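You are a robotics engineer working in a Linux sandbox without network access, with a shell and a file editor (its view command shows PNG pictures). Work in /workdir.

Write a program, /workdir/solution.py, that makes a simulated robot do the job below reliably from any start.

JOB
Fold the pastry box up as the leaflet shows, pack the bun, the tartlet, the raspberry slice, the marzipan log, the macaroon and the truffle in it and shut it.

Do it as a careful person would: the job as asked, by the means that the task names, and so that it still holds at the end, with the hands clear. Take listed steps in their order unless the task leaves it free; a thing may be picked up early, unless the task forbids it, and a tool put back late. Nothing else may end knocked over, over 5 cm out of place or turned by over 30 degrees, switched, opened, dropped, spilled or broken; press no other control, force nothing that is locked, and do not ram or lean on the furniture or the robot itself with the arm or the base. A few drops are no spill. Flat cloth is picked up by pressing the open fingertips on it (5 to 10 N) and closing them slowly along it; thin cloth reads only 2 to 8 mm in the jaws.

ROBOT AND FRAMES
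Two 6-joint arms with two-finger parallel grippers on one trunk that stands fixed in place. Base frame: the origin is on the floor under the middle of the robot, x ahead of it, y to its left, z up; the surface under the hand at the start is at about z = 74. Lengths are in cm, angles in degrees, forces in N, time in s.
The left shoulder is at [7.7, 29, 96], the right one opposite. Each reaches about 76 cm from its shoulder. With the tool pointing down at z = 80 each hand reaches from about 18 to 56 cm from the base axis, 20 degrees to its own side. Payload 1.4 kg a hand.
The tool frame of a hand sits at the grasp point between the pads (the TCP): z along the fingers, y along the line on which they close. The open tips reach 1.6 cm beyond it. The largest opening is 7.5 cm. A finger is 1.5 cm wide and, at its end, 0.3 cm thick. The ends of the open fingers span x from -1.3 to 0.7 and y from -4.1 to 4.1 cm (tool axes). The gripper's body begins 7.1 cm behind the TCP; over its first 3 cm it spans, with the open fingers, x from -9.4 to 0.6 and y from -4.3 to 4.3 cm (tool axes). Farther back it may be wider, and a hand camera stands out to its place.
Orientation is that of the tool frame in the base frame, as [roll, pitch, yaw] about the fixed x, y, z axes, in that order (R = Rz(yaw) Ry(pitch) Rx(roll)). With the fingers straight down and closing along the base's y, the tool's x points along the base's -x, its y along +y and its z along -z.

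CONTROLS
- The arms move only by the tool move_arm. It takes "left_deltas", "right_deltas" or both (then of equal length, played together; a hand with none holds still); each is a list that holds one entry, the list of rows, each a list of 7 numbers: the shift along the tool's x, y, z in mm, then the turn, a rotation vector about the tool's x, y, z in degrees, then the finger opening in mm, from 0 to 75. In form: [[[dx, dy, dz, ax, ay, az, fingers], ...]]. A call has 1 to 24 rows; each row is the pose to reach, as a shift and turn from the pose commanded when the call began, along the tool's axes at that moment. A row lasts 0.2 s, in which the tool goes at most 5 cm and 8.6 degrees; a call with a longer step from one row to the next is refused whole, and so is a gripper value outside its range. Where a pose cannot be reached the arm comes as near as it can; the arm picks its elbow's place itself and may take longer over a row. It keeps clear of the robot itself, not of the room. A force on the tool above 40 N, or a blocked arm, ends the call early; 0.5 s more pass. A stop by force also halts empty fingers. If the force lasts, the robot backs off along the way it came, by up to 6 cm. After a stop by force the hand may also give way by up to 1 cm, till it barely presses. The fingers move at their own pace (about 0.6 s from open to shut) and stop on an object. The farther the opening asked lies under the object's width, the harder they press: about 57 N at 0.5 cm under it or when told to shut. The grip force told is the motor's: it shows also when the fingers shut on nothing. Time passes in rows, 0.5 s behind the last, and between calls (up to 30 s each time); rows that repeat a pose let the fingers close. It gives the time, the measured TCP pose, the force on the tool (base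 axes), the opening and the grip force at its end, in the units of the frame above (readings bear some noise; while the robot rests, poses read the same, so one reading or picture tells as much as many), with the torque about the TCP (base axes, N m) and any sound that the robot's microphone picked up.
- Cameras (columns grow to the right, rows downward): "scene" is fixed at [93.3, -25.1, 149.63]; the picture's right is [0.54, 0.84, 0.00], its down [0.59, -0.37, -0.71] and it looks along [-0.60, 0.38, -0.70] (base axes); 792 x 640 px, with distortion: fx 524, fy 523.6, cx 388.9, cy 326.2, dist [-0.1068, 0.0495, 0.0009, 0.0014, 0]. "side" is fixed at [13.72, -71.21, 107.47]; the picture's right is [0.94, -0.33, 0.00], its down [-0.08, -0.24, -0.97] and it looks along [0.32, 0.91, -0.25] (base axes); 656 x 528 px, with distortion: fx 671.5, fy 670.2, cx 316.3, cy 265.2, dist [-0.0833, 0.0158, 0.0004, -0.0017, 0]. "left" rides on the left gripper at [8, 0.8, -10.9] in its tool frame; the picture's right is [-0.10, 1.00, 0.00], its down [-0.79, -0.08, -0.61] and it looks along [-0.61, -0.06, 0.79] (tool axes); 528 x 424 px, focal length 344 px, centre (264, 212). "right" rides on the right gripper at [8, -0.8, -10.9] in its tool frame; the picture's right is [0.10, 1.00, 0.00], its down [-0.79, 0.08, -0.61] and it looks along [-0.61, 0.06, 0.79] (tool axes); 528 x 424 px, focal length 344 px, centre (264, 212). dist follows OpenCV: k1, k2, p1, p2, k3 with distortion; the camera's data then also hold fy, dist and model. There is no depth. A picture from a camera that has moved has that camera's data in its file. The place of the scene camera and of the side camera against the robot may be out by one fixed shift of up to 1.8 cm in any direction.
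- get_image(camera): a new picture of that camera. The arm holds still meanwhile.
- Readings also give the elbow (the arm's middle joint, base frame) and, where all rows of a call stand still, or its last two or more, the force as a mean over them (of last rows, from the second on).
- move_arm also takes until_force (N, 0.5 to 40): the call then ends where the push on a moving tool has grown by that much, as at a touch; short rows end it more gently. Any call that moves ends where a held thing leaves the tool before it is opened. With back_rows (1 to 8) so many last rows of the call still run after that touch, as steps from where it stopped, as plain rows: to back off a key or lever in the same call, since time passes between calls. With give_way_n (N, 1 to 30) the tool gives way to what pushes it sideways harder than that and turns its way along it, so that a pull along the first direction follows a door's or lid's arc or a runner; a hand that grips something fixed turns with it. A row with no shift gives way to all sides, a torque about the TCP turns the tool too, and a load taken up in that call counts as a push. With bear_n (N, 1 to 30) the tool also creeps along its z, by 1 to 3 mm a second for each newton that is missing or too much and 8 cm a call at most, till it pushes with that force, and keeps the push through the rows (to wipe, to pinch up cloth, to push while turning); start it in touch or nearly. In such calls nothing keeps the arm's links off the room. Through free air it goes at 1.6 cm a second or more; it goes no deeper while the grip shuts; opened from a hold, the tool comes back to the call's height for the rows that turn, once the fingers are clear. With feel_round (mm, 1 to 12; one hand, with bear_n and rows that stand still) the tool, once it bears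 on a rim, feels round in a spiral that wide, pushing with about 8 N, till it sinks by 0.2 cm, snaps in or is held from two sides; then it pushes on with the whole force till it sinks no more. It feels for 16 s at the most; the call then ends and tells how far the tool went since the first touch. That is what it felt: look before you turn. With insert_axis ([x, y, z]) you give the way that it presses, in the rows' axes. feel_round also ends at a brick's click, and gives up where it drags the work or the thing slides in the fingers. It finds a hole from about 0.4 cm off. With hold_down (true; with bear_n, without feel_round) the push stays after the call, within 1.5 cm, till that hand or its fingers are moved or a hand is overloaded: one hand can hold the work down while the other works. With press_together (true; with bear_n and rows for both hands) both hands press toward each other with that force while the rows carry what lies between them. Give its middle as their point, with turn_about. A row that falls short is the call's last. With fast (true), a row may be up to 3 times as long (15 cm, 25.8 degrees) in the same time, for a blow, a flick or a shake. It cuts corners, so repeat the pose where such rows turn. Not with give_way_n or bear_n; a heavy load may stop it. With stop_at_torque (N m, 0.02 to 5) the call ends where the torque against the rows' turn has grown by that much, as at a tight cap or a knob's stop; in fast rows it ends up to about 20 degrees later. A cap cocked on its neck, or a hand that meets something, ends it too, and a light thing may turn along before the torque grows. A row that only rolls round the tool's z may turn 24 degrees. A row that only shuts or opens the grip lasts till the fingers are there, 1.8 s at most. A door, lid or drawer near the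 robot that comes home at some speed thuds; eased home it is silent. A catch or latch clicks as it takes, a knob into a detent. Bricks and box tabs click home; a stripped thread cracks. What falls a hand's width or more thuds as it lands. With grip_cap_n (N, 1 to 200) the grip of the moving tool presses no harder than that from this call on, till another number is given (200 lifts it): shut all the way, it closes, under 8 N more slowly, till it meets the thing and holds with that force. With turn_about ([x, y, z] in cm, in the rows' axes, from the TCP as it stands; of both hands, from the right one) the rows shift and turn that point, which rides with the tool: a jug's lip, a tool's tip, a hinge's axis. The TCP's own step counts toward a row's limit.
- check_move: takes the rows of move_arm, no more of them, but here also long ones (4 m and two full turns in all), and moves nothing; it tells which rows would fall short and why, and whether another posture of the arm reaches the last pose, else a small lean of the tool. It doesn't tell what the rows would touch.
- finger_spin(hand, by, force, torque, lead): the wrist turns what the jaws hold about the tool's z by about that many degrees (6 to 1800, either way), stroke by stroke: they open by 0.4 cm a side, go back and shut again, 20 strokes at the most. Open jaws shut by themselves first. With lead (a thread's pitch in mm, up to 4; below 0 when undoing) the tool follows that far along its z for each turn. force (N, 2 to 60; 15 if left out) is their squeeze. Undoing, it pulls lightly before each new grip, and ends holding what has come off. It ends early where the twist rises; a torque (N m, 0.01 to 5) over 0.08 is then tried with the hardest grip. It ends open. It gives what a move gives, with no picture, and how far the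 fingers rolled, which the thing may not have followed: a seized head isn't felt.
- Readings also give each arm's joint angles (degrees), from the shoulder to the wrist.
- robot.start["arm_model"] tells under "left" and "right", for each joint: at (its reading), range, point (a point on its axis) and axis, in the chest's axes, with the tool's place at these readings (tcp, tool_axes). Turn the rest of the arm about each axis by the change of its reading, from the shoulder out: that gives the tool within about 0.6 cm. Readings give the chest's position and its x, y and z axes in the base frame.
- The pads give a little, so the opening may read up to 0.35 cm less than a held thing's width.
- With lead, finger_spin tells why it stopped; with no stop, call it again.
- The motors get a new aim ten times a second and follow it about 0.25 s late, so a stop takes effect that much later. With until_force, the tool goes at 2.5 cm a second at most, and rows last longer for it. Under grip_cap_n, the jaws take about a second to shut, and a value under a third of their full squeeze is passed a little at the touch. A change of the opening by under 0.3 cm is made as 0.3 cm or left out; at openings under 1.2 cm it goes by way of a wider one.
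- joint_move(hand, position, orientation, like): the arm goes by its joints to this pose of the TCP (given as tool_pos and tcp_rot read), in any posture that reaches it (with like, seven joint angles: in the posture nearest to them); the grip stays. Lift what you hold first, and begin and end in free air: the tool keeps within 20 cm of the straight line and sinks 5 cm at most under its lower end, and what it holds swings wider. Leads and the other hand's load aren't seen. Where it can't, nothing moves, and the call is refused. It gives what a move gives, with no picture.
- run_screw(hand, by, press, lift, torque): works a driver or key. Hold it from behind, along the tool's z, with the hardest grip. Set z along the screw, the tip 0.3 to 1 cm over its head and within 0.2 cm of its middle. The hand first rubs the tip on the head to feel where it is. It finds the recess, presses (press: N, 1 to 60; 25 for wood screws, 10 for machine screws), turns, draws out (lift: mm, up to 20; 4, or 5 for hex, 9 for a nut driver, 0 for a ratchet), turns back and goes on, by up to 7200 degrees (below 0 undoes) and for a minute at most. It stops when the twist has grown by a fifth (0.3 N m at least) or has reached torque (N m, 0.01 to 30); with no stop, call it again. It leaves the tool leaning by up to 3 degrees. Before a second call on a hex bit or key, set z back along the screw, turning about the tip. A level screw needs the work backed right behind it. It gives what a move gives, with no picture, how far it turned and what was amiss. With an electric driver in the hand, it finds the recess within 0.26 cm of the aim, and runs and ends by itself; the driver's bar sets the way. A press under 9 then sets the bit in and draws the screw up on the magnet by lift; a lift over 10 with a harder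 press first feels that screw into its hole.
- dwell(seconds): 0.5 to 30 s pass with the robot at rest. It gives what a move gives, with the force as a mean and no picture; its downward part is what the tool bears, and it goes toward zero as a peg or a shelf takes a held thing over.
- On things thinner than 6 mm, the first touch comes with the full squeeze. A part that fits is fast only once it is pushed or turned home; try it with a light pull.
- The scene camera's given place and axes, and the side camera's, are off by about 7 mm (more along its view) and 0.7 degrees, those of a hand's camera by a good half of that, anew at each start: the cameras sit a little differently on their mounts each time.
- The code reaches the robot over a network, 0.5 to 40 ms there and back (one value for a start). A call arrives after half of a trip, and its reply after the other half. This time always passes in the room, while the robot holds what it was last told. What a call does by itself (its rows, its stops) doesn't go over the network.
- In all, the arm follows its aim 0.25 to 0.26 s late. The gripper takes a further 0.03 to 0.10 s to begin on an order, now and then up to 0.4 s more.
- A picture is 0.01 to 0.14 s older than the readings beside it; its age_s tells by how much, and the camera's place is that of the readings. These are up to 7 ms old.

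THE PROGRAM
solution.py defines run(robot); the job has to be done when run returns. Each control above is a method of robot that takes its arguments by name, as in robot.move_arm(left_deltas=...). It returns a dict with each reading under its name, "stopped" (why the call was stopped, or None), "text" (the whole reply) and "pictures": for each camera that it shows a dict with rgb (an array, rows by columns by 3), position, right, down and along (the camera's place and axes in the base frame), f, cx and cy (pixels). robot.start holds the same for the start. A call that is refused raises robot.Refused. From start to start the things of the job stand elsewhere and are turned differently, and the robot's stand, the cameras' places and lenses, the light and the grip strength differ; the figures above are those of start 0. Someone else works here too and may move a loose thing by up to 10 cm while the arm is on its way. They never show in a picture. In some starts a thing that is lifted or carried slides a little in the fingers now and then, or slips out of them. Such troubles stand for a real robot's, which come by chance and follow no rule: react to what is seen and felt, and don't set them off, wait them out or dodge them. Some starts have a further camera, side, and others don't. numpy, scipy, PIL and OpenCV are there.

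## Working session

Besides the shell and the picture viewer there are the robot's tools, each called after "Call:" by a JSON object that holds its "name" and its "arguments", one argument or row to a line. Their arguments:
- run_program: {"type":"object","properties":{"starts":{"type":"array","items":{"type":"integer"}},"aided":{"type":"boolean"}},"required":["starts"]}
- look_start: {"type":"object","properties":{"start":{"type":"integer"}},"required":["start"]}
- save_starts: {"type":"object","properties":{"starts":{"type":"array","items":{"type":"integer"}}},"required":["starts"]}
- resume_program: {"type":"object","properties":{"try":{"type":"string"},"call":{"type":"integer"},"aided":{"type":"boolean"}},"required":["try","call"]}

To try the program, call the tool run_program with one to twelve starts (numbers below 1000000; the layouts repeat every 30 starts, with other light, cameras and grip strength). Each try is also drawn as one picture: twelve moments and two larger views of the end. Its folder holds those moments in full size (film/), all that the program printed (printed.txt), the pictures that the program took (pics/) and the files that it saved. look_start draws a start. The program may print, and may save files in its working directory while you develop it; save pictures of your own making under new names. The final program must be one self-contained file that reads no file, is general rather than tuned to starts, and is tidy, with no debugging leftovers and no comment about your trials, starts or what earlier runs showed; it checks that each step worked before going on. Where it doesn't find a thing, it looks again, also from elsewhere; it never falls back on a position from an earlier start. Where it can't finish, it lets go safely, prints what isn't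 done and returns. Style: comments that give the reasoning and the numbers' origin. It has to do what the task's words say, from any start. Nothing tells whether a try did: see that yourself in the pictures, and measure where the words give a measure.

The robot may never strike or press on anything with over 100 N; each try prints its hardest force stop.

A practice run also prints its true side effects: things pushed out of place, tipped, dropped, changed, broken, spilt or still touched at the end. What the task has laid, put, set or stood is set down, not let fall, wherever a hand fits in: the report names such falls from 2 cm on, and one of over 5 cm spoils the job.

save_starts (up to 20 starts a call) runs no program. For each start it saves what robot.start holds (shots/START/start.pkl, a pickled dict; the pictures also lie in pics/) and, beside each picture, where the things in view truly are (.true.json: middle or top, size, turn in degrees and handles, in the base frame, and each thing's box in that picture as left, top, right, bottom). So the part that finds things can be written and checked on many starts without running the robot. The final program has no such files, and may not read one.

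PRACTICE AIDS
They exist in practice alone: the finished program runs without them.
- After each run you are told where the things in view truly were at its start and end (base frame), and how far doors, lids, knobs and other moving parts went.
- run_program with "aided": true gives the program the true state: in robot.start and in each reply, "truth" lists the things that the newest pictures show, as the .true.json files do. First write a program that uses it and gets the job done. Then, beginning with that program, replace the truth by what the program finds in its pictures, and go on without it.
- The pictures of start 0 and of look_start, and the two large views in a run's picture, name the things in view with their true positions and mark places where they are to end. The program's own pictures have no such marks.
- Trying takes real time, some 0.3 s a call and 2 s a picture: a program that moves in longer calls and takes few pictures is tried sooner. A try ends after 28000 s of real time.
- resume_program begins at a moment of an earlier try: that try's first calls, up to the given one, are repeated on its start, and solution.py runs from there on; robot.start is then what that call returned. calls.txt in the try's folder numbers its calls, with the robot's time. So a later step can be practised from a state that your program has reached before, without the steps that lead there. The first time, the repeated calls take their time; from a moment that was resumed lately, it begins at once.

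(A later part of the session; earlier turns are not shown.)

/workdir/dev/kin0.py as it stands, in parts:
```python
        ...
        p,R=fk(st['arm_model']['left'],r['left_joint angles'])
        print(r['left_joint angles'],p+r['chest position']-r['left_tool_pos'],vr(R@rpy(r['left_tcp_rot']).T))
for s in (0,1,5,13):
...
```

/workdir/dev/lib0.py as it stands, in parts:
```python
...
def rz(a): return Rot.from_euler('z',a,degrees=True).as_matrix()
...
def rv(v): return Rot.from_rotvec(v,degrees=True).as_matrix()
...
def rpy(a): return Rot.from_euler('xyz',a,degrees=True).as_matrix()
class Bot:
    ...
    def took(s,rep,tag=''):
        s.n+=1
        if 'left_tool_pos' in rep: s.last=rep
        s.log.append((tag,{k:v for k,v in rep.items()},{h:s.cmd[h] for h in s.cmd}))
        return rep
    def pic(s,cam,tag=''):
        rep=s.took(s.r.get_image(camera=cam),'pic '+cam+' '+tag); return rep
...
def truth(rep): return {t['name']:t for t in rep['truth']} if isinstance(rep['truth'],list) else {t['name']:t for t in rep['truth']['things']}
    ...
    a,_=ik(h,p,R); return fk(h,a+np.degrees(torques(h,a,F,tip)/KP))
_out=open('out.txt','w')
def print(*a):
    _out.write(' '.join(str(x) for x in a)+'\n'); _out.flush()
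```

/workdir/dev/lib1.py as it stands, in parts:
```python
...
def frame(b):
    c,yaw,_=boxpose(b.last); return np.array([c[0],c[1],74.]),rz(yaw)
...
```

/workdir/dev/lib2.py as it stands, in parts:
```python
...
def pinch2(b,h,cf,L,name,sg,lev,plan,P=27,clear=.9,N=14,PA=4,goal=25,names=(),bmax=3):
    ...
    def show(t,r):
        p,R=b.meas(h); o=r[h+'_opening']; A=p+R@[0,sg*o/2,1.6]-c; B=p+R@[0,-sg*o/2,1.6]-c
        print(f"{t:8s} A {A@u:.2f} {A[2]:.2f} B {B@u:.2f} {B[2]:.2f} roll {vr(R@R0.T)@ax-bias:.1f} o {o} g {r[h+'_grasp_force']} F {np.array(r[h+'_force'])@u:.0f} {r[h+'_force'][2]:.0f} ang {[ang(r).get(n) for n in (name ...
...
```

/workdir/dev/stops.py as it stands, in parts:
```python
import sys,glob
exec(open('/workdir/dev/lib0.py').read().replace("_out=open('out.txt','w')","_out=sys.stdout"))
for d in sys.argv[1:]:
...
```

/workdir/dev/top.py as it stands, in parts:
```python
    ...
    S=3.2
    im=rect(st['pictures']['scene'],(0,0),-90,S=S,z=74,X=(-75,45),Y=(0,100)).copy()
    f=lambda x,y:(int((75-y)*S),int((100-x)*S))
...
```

View /tmp/m.png

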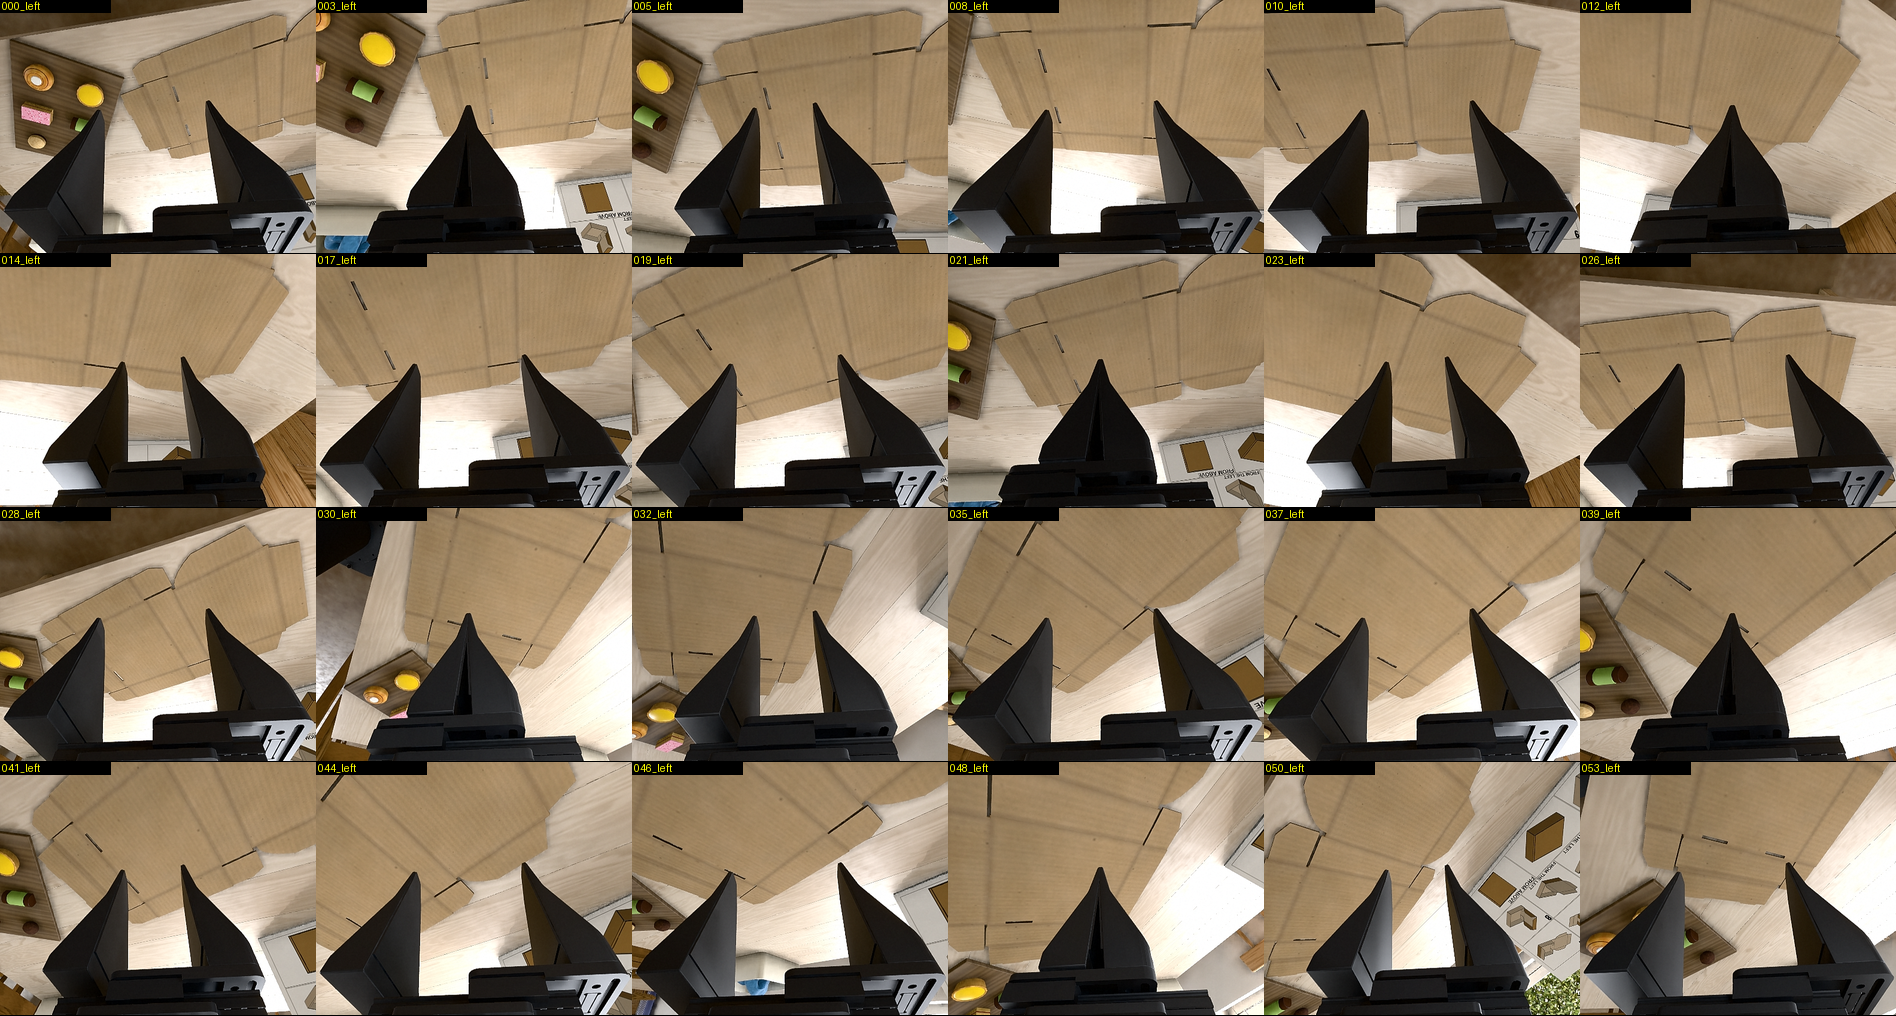

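```bash
cd /workdir; cat > dev/dv.py <<'E'
# helpers for offline work
import sys,glob,json,cv2
exec(open('/workdir/dev/lib0.py').read().replace("_out=open('out.txt','w')","_out=sys.stdout"))
def project(pc,P):
    M=np.array([pc['right'],pc['down'],pc['along']],float)
    Q=(P-np.array(pc['position']))@M.T
    x=Q[...,0]/Q[...,2];y=Q[...,1]/Q[...,2]
    if 'dist' in pc:
        k1,k2,p1,p2,k3=pc['dist'];r2=x*x+y*y;f=1+k1*r2+k2*r2*r2+k3*r2**3
        x,y=x*f+2*p1*x*y+p2*(r2+2*x*x),y*f+p1*(r2+2*y*y)+2*p2*x*y
    return np.stack([pc['f']*x+pc['cx'],pc.get('fy',pc['f'])*y+pc['cy']],-1)
def rect(pc,c,yaw,S=12,z=74.3,X=(-18,18),Y=(-23,37),img=None):
    xs=np.arange(X[0],X[1],1/S);ys=np.arange(Y[1],Y[0],-1/S)
    g=np.stack([*np.meshgrid(xs,ys),np.zeros((len(ys),len(xs)))],-1)@rz(yaw).T+[c[0],c[1],z]
    uv=project(pc,g).astype(np.float32)
    return cv2.remap(pc['rgb'] if img is None else img,uv[...,0],uv[...,1],cv2.INTER_LINEAR)
def shots(run,cam='left'):
    L=pickle.load(open(glob.glob(f'/workdir/runs/{run}*/log.pkl')[0],'rb')); out=[]; last=None; prev=None
    for tag,r,cmd in L:
        if 'left_tool_pos' in r: prev,last=last,r
        if cam in (r.get('pictures') or {}): out.append((r['pictures'][cam],last,r,prev))
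    return out
E
python - <<'E'
exec(open('/workdir/dev/dv.py').read())
S=shots('020_start26')
print(S[0][0].keys(), {k:v for k,v in S[0][0].items() if k!='rgb'})
t=truth(S[0][2]); 
for run in ('020_start26','020_start13','020_start25'):
  T={}
  for s in shots(run): T.update(truth(s[2]))
  c=np.array(T['pastry box']['centre']); 
  ax=np.array(T['pastry box front wall']['axis']); print(run,c,T['pastry box']['yaw'],ax)
  d=np.array(T['pastry box lid flap']['pivot'])-T['pastry box inner wall']['pivot']; yaw=np.degrees(np.arctan2(d[1],d[0]))-90; print(yaw)
  if run[-2:]=='13':
    for k,v in T.items():
      if 'pivot' in v: print(k,rz(-yaw)@(v['pivot']-c),rz(-yaw)@(v['centre']-c))
ims=[rect(S[i][0],(46.3,25.8),11,S=16) for i in (3,10,11)]
cv2.imwrite('/tmp/m.png',np.hstack(ims)[...,::-1])
E
```

```text
dict_keys(['position', 'right', 'down', 'along', 'f', 'cx', 'cy', 'age_s', 'rgb']) {'position': array([ 29.74,  13.99, 107.75]), 'right': array([-0.08,  1.  ,  0.  ]), 'down': array([0.79, 0.07, 0.61]), 'along': array([ 0.61,  0.05, -0.79]), 'f': 344.1, 'cx': 264.0, 'cy': 212.0, 'age_s': 0.03}
020_start26 [46.3 25.8 74.1] 11.0 [-0.98 -0.19  0.  ]
11.148989696441802
020_start13 [45.7 24.9 74.1] -1.0 [-1.    0.03  0.  ]
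-1.5038397141231172
pastry box left front ear [-11.6   -7.91   0.  ] [-11.52 -10.81   0.  ]
pastry box front wall [ 0.02 -8.2   0.  ] [ -0.02 -10.6    0.  ]
pastry box wall top [  0.04 -13.     0.  ] [ -0.05 -13.41   0.  ]
pastry box left side [-9.2  -0.04  0.  ] [-11.6  -0.    0. ]
pastry box inner wall [ -0.04 -13.71   0.  ] [  0.02 -16.     0.  ]
pastry box left back ear [-11.61   7.8    0.  ] [-11.58  10.5    0.  ]
pastry box right front ear [11.61 -7.8   0.  ] [ 11.59 -10.8    0.  ]
pastry box back wall [-0.01  8.1   0.  ] [ 0.02 10.5   0.  ]
pastry box right side [ 9.1  -0.06  0.  ] [11.5  0.   0. ]
pastry box left lid wing [-8.74 20.58  0.  ] [-10.55  20.93   0.  ]
pastry box lid [-0.04 12.9   0.  ] [-0.04 20.61  0.  ]
pastry box lid flap [-0.04 28.21  0.  ] [-0.09 30.21  0.  ]
pastry box right back ear [11.6   7.81  0.  ] [11.53 10.51  0.  ]
pastry box right lid wing [ 8.66 20.63  0.  ] [10.56 20.88  0.  ]
020_start25 [47.8 22.2 74.1] 19.0 [-0.94 -0.33  0.  ]
19.341588568503965
```

View /tmp/m.png

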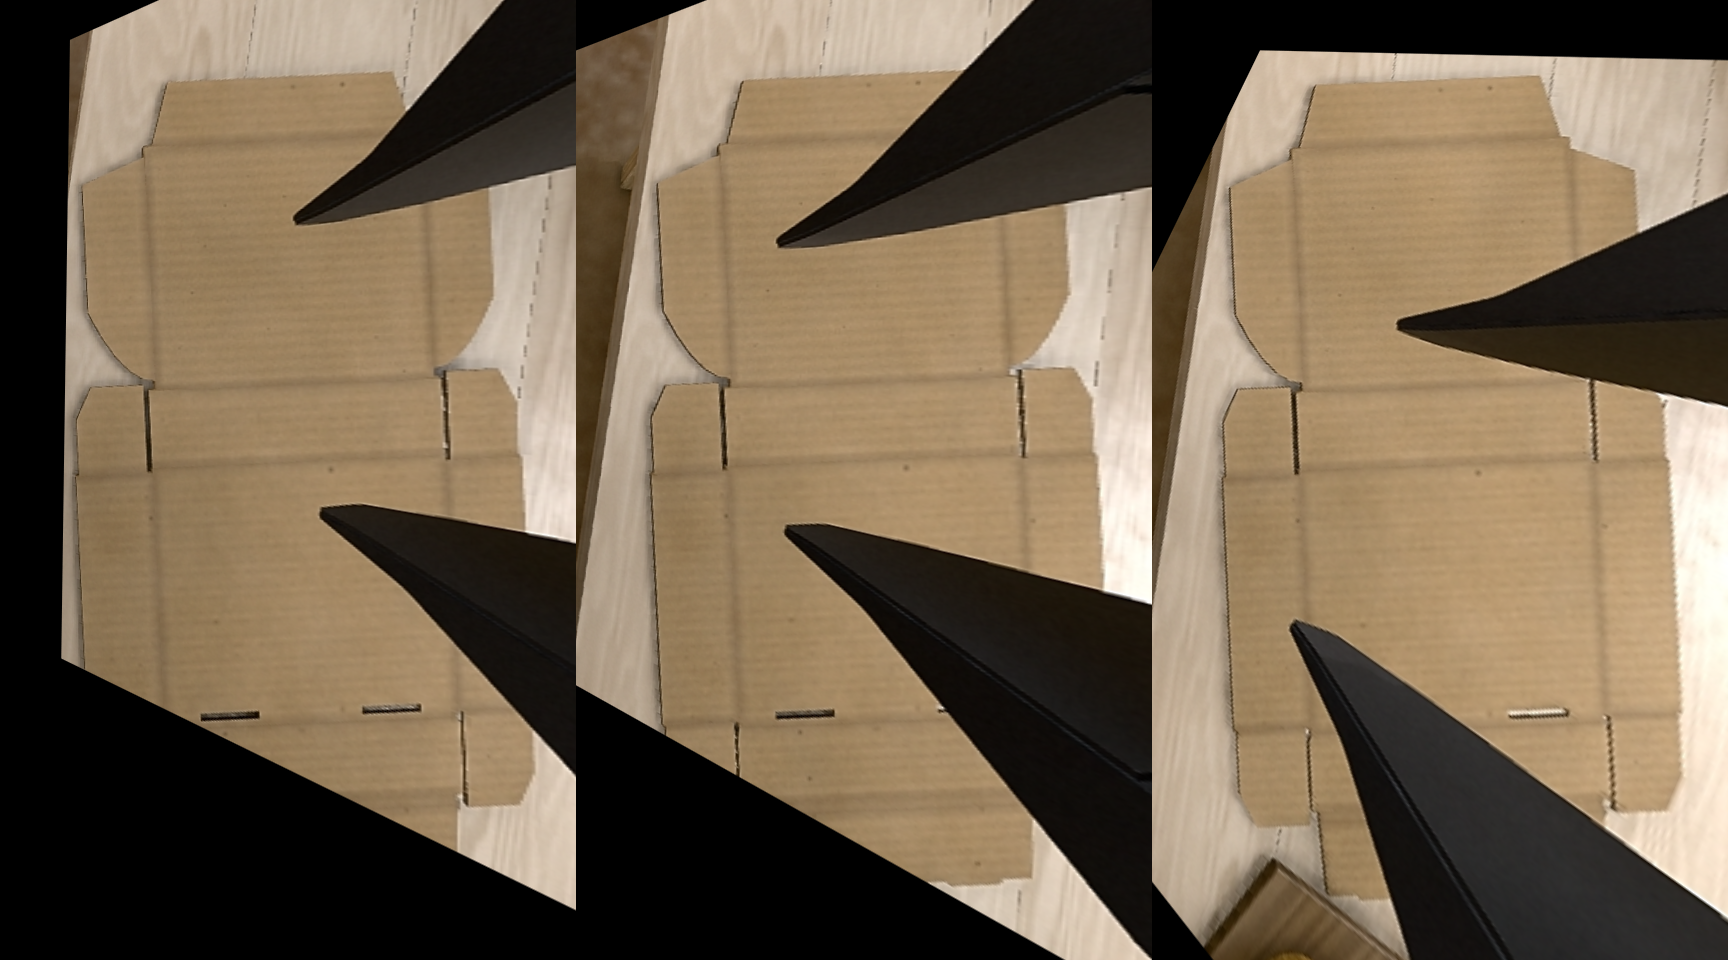

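```bash
cd /workdir; python - <<'E'
exec(open('/workdir/dev/dv.py').read())
for cam in('left',):
  A=[];P=[]
  for run in ('020_start26','020_start13','020_start25'):
    for pc,last,r,_ in shots(run):
        R=rpy(last['left_tcp_rot']); A.append(np.array([pc['right'],pc['down'],pc['along']])@R); P.append(R.T@(pc['position']-np.array(last['left_tool_pos'])))
    print(np.round(np.mean(A[-44:],0),4).tolist(),np.mean(P[-44:],0),np.std(P[-44:],0),pc['f'])
ims=[]
for s in (0,3,5,7,9,10,12,13,18,22,24,27):
    st=pickle.load(open(f'shots/{s}/start.pkl','rb')); pc=st['pictures']['left']; print(s,pc['f'],st['pictures']['right']['f'],end='; ')
    im=cv2.GaussianBlur(pc['rgb'].astype(np.float32),(0,0),1)+4
    c=np.log(im[...,0]/im[...,2])
    ims.append(cv2.resize(np.vstack([pc['rgb'],cv2.applyColorMap(np.clip(c*220+20,0,255).astype(np.uint8),cv2.COLORMAP_TURBO)[...,::-1]]),None,fx=.58,fy=.58))
cv2.imwrite('/tmp/m.png',np.vstack([np.hstack(ims[:6]),np.hstack(ims[6:])])[...,::-1])
E
```

```text
[[-0.0972, 0.9953, 0.0], [-0.787, -0.0769, -0.6121], [-0.6092, -0.0595, 0.7908]] [  8.01   0.79 -10.94] [0.02 0.02 0.01] 344.1
[[-0.0977, 0.9952, 0.0007], [-0.7871, -0.0768, -0.6121], [-0.6091, -0.0603, 0.7908]] [  8.02   0.8  -10.94] [0.02 0.02 0.02] 344.1
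[[-0.0976, 0.9952, -0.0002], [-0.7867, -0.0773, -0.6125], [-0.6096, -0.0596, 0.7905]] [  8.     0.78 -10.94] [0.02 0.02 0.02] 344.1Traceback (most recent call last):
  File "<stdin>", line 10, in <module>
TypeError: print() got an unexpected keyword argument 'end'
```

View /tmp/m.png

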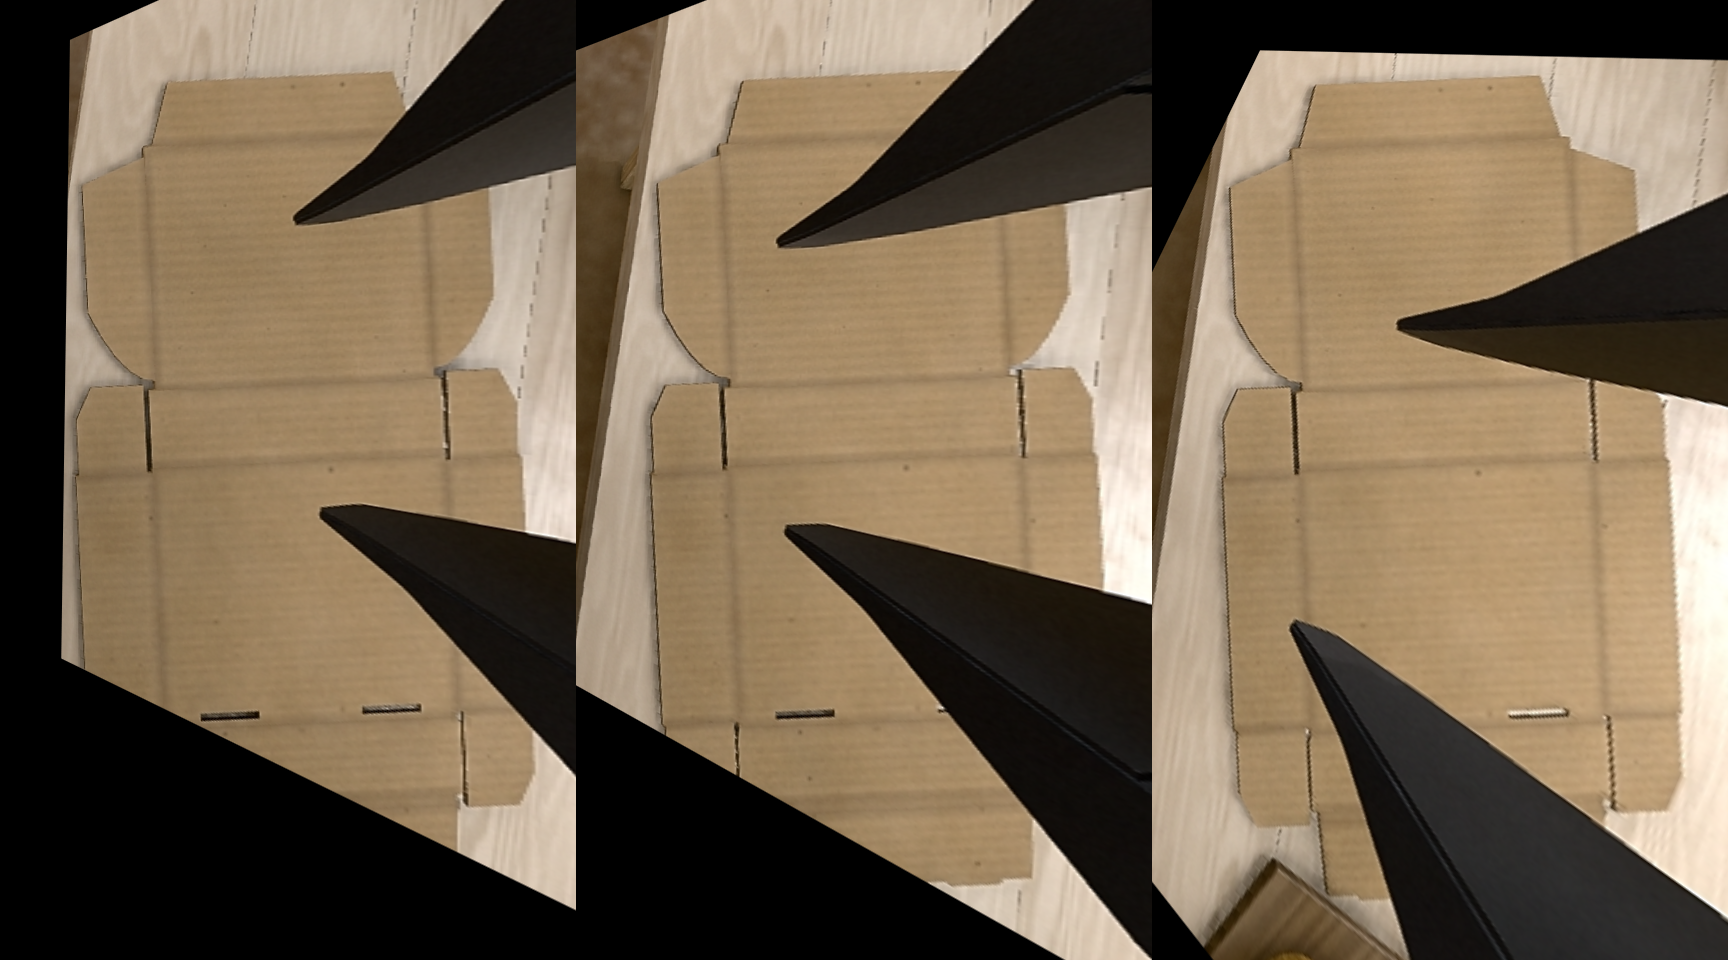

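```bash
cd /workdir; rm -f /tmp/m.png; sed -i 's|^def project|import builtins,os; print=builtins.print\nif os.path.exists("/tmp/m.png"): os.remove("/tmp/m.png")\ndef project|' dev/dv.py; python - <<'E'
exec(open('/workdir/dev/dv.py').read())
ims=[]
for s in (0,3,5,7,9,10,12,13,18,22,24,27):
    st=pickle.load(open(f'shots/{s}/start.pkl','rb')); pc=st['pictures']['left']; print(s,pc['f'],st['pictures']['right']['f'],end='; ')
    im=cv2.GaussianBlur(pc['rgb'].astype(np.float32),(0,0),1)+4
    c=np.log(im[...,0]/im[...,2])
    ims.append(cv2.resize(np.vstack([pc['rgb'],cv2.applyColorMap(np.clip(c*220+20,0,255).astype(np.uint8),cv2.COLORMAP_TURBO)[...,::-1]]),None,fx=.58,fy=.58))
cv2.imwrite('/tmp/m.png',np.vstack([np.hstack(ims[:6]),np.hstack(ims[6:])])[...,::-1])
E
```

```text
0 344.1 344.1; 3 344.1 344.1; 5 344.1 344.1; 7 344.1 344.1; 9 344.1 344.1; 10 344.1 344.1; 12 344.1 344.1; 13 344.1 344.1; 18 344.1 344.1; 22 344.1 344.1; 24 344.1 344.1; 27 344.1 344.1; 
```

View /tmp/m.png

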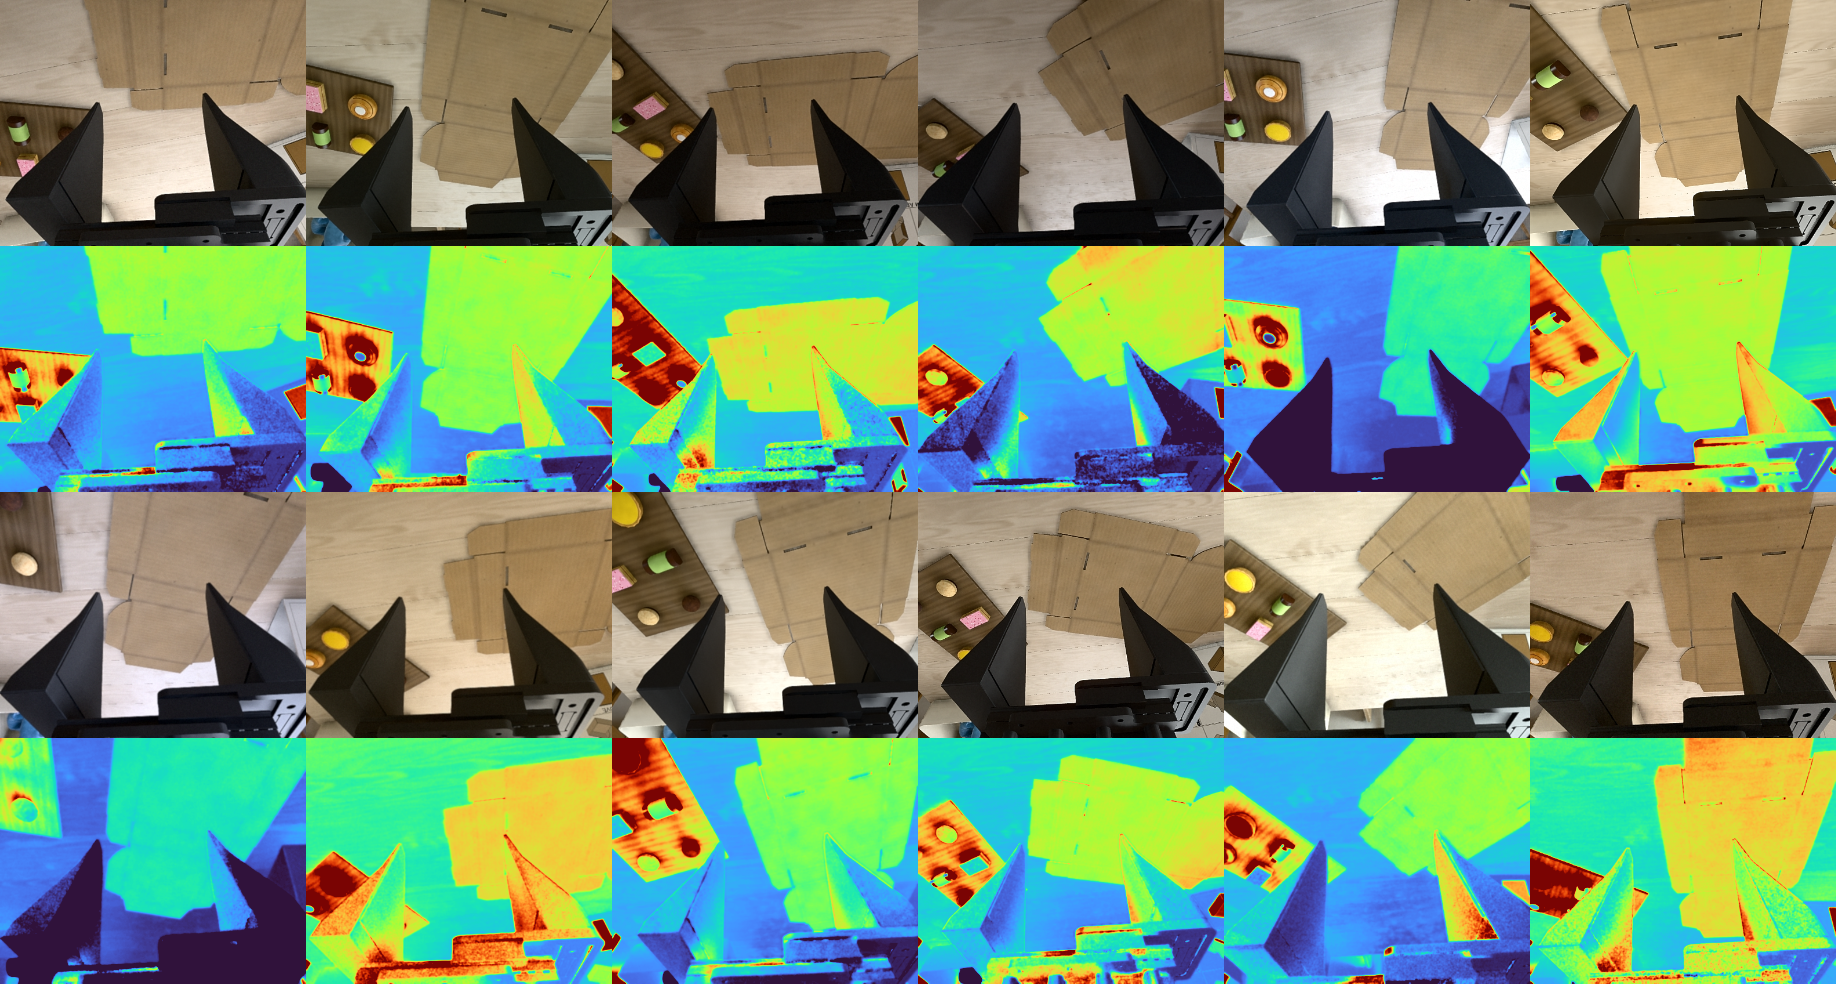

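```bash
cd /workdir; mkdir -p src; cat > dev/vis0.py <<'E'
HALF=.15
def mirror(pts): return [(-x,y) for x,y in pts[::-1]]
def both(pts): return pts+mirror(pts)
# name: parent, point on the crease, direction from the crease into the panel, outline
PANELS={
 'base':(None,(0,0),(0,1),both([(9.15,-8.15),(9.15,8.15)])),
 'front wall':('base',(0,-8.15),(0,-1),both([(9.15,-12.96),(9.15,-8.15)])),
 'wall top':('front wall',(0,-12.96),(0,-1),both([(9.15,-13.64),(9.15,-12.96)])),
 'inner wall':('wall top',(0,-13.64),(0,-1),both([(8.7,-18.3),(8.7,-13.64)])),
 'back wall':('base',(0,8.15),(0,1),both([(9.15,8.15),(9.15,12.95)])),
 'lid':('back wall',(0,12.95),(0,1),both([(8.67,12.95),(8.67,28.25)])),
 'lid flap':('lid',(0,28.25),(0,1),both([(8.2,28.25),(7.1,32.3)])),
}
for nm,s in(('right',1),('left',-1)):
    m=(lambda p:p) if s>0 else mirror
    PANELS[nm+' side']=('base',(9.15*s,0),(s,0),m([(9.15,-7.82),(13.95,-7.82),(13.95,7.82),(9.15,7.82)]))
    PANELS[nm+' front ear']=(nm+' side',(11.6*s,-7.82),(0,-1),m([(9.35,-7.82),(9.35,-13.8),(12.9,-13.8),(13.85,-11.8),(13.85,-7.82)]))
    PANELS[nm+' back ear']=(nm+' side',(11.6*s,7.82),(0,1),m([(13.85,7.82),(13.85,11.3),(12.9,13.2),(9.35,13.2),(9.35,7.82)]))
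    PANELS[nm+' lid wing']=('lid',(8.67*s,20),(s,0),m([(8.67,13.4),(10.3,14.5),(11.6,16),(12.6,17.9),(12.6,25.9),(8.67,27.7)]))
NAMES=list(PANELS)
def rot(axis,deg):
    return cv2.Rodrigues(np.radians(deg)*np.array(axis,float))[0]
def placements(angles):
    out={}
    for n,(par,p,u,_) in PANELS.items():
        if par is None: out[n]=(np.eye(3),np.zeros(3)); continue
        R=rot((u[1],-u[0],0),angles.get(n,0.)); p=np.array([*p,0.]); Rp,tp=out[par]
        out[n]=(Rp@R,tp+Rp@(p-R@p))
    return np.array([out[n][0] for n in NAMES]),np.array([out[n][1] for n in NAMES])
CUT,CREASE,SLOT=0,1,2
def marks(step=.6):
    rows=[]
    def add(i,a,b,kind):
        a,b=np.array([*a,0.]),np.array([*b,0.]); l=np.linalg.norm(b-a); n=int(l/step); t=(b-a)/l
        for k in range(n): rows.append([i,kind,*(a+(b-a)*(k+.5)/n),*t])
    def on_crease(n,q):
        _,p,u,poly=PANELS[n]; s=np.array(poly)@[u[1],-u[0]]
        return abs(np.dot(np.subtract(q,p),u))<1e-6 and s.min()-1e-6<=np.dot(q,[u[1],-u[0]])<=s.max()+1e-6
    for i,(n,(par,p,u,poly)) in enumerate(PANELS.items()):
        for a,b in zip(poly,poly[1:]+poly[:1]):
            mid=np.add(a,b)/2
            if par and on_crease(n,mid):
                if n not in('wall top','inner wall'): add(i,a,b,CREASE)
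            elif not any(PANELS[k][0]==n and on_crease(k,mid) for k in NAMES): add(i,a,b,CUT)
    for s in(1,-1): add(0,(5*s-1.6,-7.5),(5*s+1.6,-7.5),SLOT)
    r=np.array(rows); return r[:,0].astype(int),r[:,1].astype(int),r[:,2:5],r[:,5:8]
M_PANEL,M_KIND,M_POINT,M_ALONG=marks()
M_OUT=np.cross(M_ALONG,[0,0,1.])
EDGES=[]
for n in NAMES:
    a=np.array(PANELS[n][3]); d=np.roll(a,-1,0)-a; nn=np.c_[d[:,1],-d[:,0]]/np.linalg.norm(d,axis=1)[:,None]; EDGES.append((nn,(nn*a).sum(1)))
def ray_hits(eye,pts,Rs,ts,grow=0.):
    """fraction of the way from eye to each point at which each panel is met (inf: missed)"""
    out=np.full((len(NAMES),len(pts)),np.inf)
    for i,(nn,dd) in enumerate(EDGES):
        e=(eye-ts[i])@Rs[i]; d=(pts-eye)@Rs[i]
        f=-e[2]/np.where(abs(d[:,2])<1e-9,1e-9,d[:,2]); q=e[:2]+f[:,None]*d[:,:2]
        ok=(f>0)&((q@nn.T-dd).max(1)<grow); out[i,ok]=f[ok]
    return out
MOUNT={'left':(np.array([8.01,.79,-10.94]),np.array([[-.0975,.9952,0],[-.7869,-.077,-.6122],[-.6093,-.0598,.7907]]).T)}
MOUNT['right']=(MOUNT['left'][0]*[1,-1,1],MOUNT['left'][1]*np.outer([1,-1,1],[-1,1,1]))
def hand_mask(h,opening,shift=(0,0,0)):
    m=np.zeros((424,528),np.uint8); c,A=MOUNT[h]; m[318:]=1
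    for s in(1,-1):
        P=np.array([(.7,0,1.6),(-.6,0,1.6),(.7,.3,1.6),(-.6,.3,1.6),(.7,0,-5.5),(.7,3.1,-5.3),(-9.4,0,-5.3),(-9.4,3,-5.3),(.7,3.1,-7),(.7,0,-7)])
        P[:,1]=s*(P[:,1]+opening/2); Q=(P-c-shift)@A
        cv2.fillConvexPoly(m,cv2.convexHull(np.int32(Q[:,:2]/Q[:,2:]*344.1+[264,212])),1)
    return m
class View:
    def __init__(s,pic,eye,axes,mask=None):
        s.pic=pic; s.rgb=pic['rgb']; s.eye=np.array(eye,float); s.axes=np.array(axes,float)
        im=s.rgb.astype(np.float32)+4
        sm=cv2.GaussianBlur(im,(0,0),.9); s.tan=np.log(sm[...,0]/sm[...,2]); s.light=np.log(cv2.GaussianBlur(im.mean(2),(0,0),.6))
        gx,gy=cv2.Sobel(s.light,-1,1,0)/8,cv2.Sobel(s.light,-1,0,1)/8
        s.busy=np.sqrt(cv2.GaussianBlur(gx*gx+gy*gy,(0,0),1.3))
        s.free=np.ones(s.tan.shape,np.float32) if mask is None else 1-mask.astype(np.float32)
    def pixels(s,Q):
        z=np.maximum(Q[...,2],1e-3); x,y=Q[...,0]/z,Q[...,1]/z; pc=s.pic
        if 'dist' in pc:
            k1,k2,p1,p2,k3=pc['dist']; r2=np.minimum(x*x+y*y,1.3); f=1+k1*r2+k2*r2*r2+k3*r2**3
            x,y=x*f+2*p1*x*y+p2*(r2+2*x*x),y*f+p1*(r2+2*y*y)+2*p2*x*y
        return np.stack([pc['f']*x+pc['cx']-.5,pc.get('fy',pc['f'])*y+pc['cy']-.5],-1)
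def sample(img,uv):
    uv=uv.astype(np.float32); return cv2.remap(img,uv[...,0],uv[...,1],cv2.INTER_LINEAR,borderValue=0)
def visible(view,eye,axes,angles):
    """eye, axes: the camera in the box's frame. -> indices, points in panel frames, image normals, kinds"""
    Rs,ts=placements(angles); R=Rs[M_PANEL]; P=np.einsum('nij,nj->ni',R,M_POINT)+ts[M_PANEL]
    T=np.einsum('nij,nj->ni',R,M_ALONG); O=np.einsum('nij,nj->ni',R,M_OUT); N=R[:,:,2]
    px=lambda X:view.pixels((X-eye)@axes)
    uv=px(P); t=px(P+.1*T)-uv; ln=np.linalg.norm(t,axis=1)+1e-9; n=np.c_[t[:,1],-t[:,0]]/ln[:,None]
    across=((px(P+.1*O)-uv)*n).sum(1); n*=np.sign(across)[:,None]
    up=np.sign(((px(P+.1*N)-uv)*n).sum(1)); face=np.sign(((eye-P)*N).sum(1))
    dist=np.linalg.norm(P-eye,axis=1); scale=view.pic['f']/dist
    hits=ray_hits(eye,P+N*(face*HALF)[:,None],Rs,ts,.05); hits[M_PANEL,np.arange(len(P))]=np.inf
    ok=(hits.min(0)>1-.45/dist)&(((P-eye)@axes)[:,2]>3)&(ln>.03*scale)&(sample(view.free,uv[None])[0]>.9)
    side=np.cross(T,P-eye); side/=np.linalg.norm(side,axis=1)[:,None]; side*=np.sign((side*O).sum(1))[:,None]
    clear=np.isinf(ray_hits(eye,P+side*.55,Rs,ts).min(0))
    kind=np.where(M_KIND==CUT,np.where(clear,0,2),M_KIND)
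    flat=np.array([abs(angles.get(k,0))<12 for k in NAMES])[M_PANEL]
    ok&=(M_KIND!=CREASE)|(flat&(face>0)&(abs(across)>.04*scale))
    z=np.where(kind==0,up,np.where(M_KIND==CUT,0,face))*HALF
    i=np.flatnonzero(ok); return i,M_POINT[i]+np.outer(z[i],[0,0,1]),n[i],kind[i],scale[i]
def responses(view,uv,n,kind,scale,K):
    """edge evidence 0..1 along each normal, from -K to K pixels"""
    pad=9; d=np.arange(-K-pad,K+pad+1); t=np.c_[-n[:,1],n[:,0]]
    grid=uv[:,None]+d[None,:,None]*n[:,None]
    def strip(img): return sum(sample(img,grid+(k*.12*scale)[:,None,None]*t[:,None]) for k in(-2,-1,0,1,2))/5
    at=lambda a,k:a[:,pad+k:a.shape[1]-pad+k]
    tan=strip(view.tan); step=(at(tan,-2)+at(tan,-1)*.5-at(tan,1)*.5-at(tan,2))/1.5
    li=strip(view.light); w=np.clip(np.round(.4*scale),2,7).astype(int)[:,None]; li=cv2.blur(li,(3,1)); c=np.arange(pad,len(d)-pad)[None]
    ridge=np.minimum(np.take_along_axis(li,c-w,1),np.take_along_axis(li,c+w,1))-at(li,0)
    bu=strip(view.busy); busy=at(bu,0)-.5*np.minimum(at(bu,-5),at(bu,5))
    r=np.choose(kind[:,None],[step/.15,np.where(ridge<.2,ridge/.06,0),busy/.045])
    r=np.maximum(r,0)**2; peak=cv2.dilate(r.astype(np.float32),np.ones((1,7)))
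    r=r/(1+peak)*(r/(peak+1e-6))
    fr=cv2.erode(strip(view.free),np.ones((1,7)))
    return r*(at(fr,0)>.95)
def match(r,sigma):
    K=r.shape[1]//2; d=np.arange(-K,K+1); g=np.exp(-.5*(d/sigma)**2); w=r*g; tot=w.sum(1)
    mu=(w*d).sum(1)/(tot+1e-9); return mu,tot/(tot+.35+.02*sigma)
def fit6(view,eye,axes,angles={},sig=(14,10,7,5,3.5,2.5,2,1.5,1.5),prior=(1.5,4)):
    x=np.zeros(6); piv=eye+axes[:,2]*16; lam=np.repeat([1/prior[0]**2,1/prior[1]**2],3)
    def cam(x): Q=rv(x[3:]); return piv+x[:3]+Q@(eye-piv),Q@axes
    for s in sig:
        i,pts,n,kind,scale=visible(view,*cam(x),angles); Rs,ts=placements(angles)
        P=np.einsum('nij,nj->ni',Rs[M_PANEL[i]],pts)+ts[M_PANEL[i]]
        def px(x): e,a=cam(x); return view.pixels((P-e)@a)
        uv=px(x); r=responses(view,uv,n,kind,scale,int(3*s)+1); mu,w=match(r,s)
        J=np.array([((px(x+.01*e)-uv)*n).sum(1)/.01 for e in np.eye(6)]).T
        w=w*np.array([1,.5,.4])[kind]/(s*s*2)
        H=J.T@(J*w[:,None])+np.diag(lam); x=x+np.linalg.solve(H,J.T@(w*mu)-lam*x)
    w=match(r,1.5)[1]
    return *cam(x),dict(uv=uv,n=n,kind=kind,w=w,mu=mu,i=i,sd=np.sqrt(np.diag(np.linalg.inv(H))),scale=scale)
def draw(view,info):
    im=view.rgb.copy(); im[(cv2.morphologyEx(view.free,cv2.MORPH_GRADIENT,np.ones((2,2)))>0)]=(255,255,0)
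    for (u,v),k,w in zip(info['uv'],info['kind'],info['w']):
        cv2.circle(im,(int(u*8+4),int(v*8+4)),8,[(0,200,0),(0,120,255),(0,255,255)][k] if w>.4 else (255,0,0),-1,8,3)
    return im
def tile(ims,cols,f=1.,name='/tmp/m.png'):
    ims=[cv2.resize(i,None,fx=f,fy=f,interpolation=cv2.INTER_AREA) for i in ims]; ims+=[ims[0]*0]*(-len(ims)%cols)
    cv2.imwrite(name,np.vstack([np.hstack(ims[i:i+cols]) for i in range(0,len(ims),cols)])[...,::-1])
def handview(pc,last,h='left'):
    p,R=np.array(last[h+'_tool_pos']),rpy(last[h+'_tcp_rot']); c,A=MOUNT[h]
    return View(pc,p+R@c,R@A,cv2.dilate(hand_mask(h,last[h+'_opening']),np.ones((21,21))))
E
cat > dev/cal1.py <<'E'
exec(open('/workdir/dev/dv.py').read()); exec(open('/workdir/dev/vis0.py').read())
res={}
for run,c,yaw in(('020_start26',(46.3,25.8),11.15),('020_start13',(45.7,24.9),-1.5),('020_start25',(47.8,22.2),19.3)):
    c=np.array([*c,74.15]); Rb=rz(yaw); ims=[]; out=[]; t0=time.time()
    for pc,last,r,prev in shots(run):
        v=handview(pc,last); e,a,info=fit6(v,Rb.T@(v.eye-c),Rb.T@v.axes,sig=(20,16,14,12,10,7,5,3.5,2.5,2,1.5,1.5,1.5,1.5))
        ims.append(draw(v,info)); out.append(dict(e=e,a=a,info=info,last=last,prev=prev,c=c,Rb=Rb,pc=pc))
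    print(run,time.time()-t0,np.array([o['info']['w'].mean() for o in out])); res[run]=out
    if run[-2:]=='26': tile(ims[1:44:4],4,.9)
pickle.dump(res,open('/tmp/cal1.pkl','wb'))
E
python dev/cal1.py
```

```text
020_start26 4.322163105010986 [0.64 0.62 0.64 0.66 0.67 0.65 0.6  0.65 0.66 0.66 0.67 0.65 0.64 0.67 0.66 0.63 0.63 0.63 0.65 0.64 0.66 0.64 0.63 0.63 0.65 0.67 0.66 0.64 0.66 0.64 0.68
 0.65 0.66 0.64 0.66 0.62 0.66 0.62 0.64 0.63 0.7  0.64 0.62 0.68]
020_start13 4.482425689697266 [0.64 0.66 0.65 0.59 0.64 0.62 0.63 0.6  0.65 0.62 0.61 0.62 0.63 0.64 0.58 0.64 0.65 0.63 0.65 0.63 0.65 0.63 0.62 0.64 0.64 0.63 0.65 0.6  0.64 0.65 0.6
 0.64 0.67 0.61 0.57 0.6  0.6  0.59 0.62 0.66 0.57 0.62 0.64 0.63]
020_start25 4.3462677001953125 [0.67 0.63 0.65 0.62 0.66 0.63 0.67 0.65 0.66 0.66 0.65 0.66 0.67 0.65 0.64 0.65 0.66 0.59 0.65 0.64 0.66 0.63 0.62 0.63 0.69 0.61 0.57 0.65 0.66 0.6  0.67
 0.63 0.62 0.62 0.6  0.64 0.64 0.62 0.66 0.62 0.63 0.63 0.65 0.66]
```

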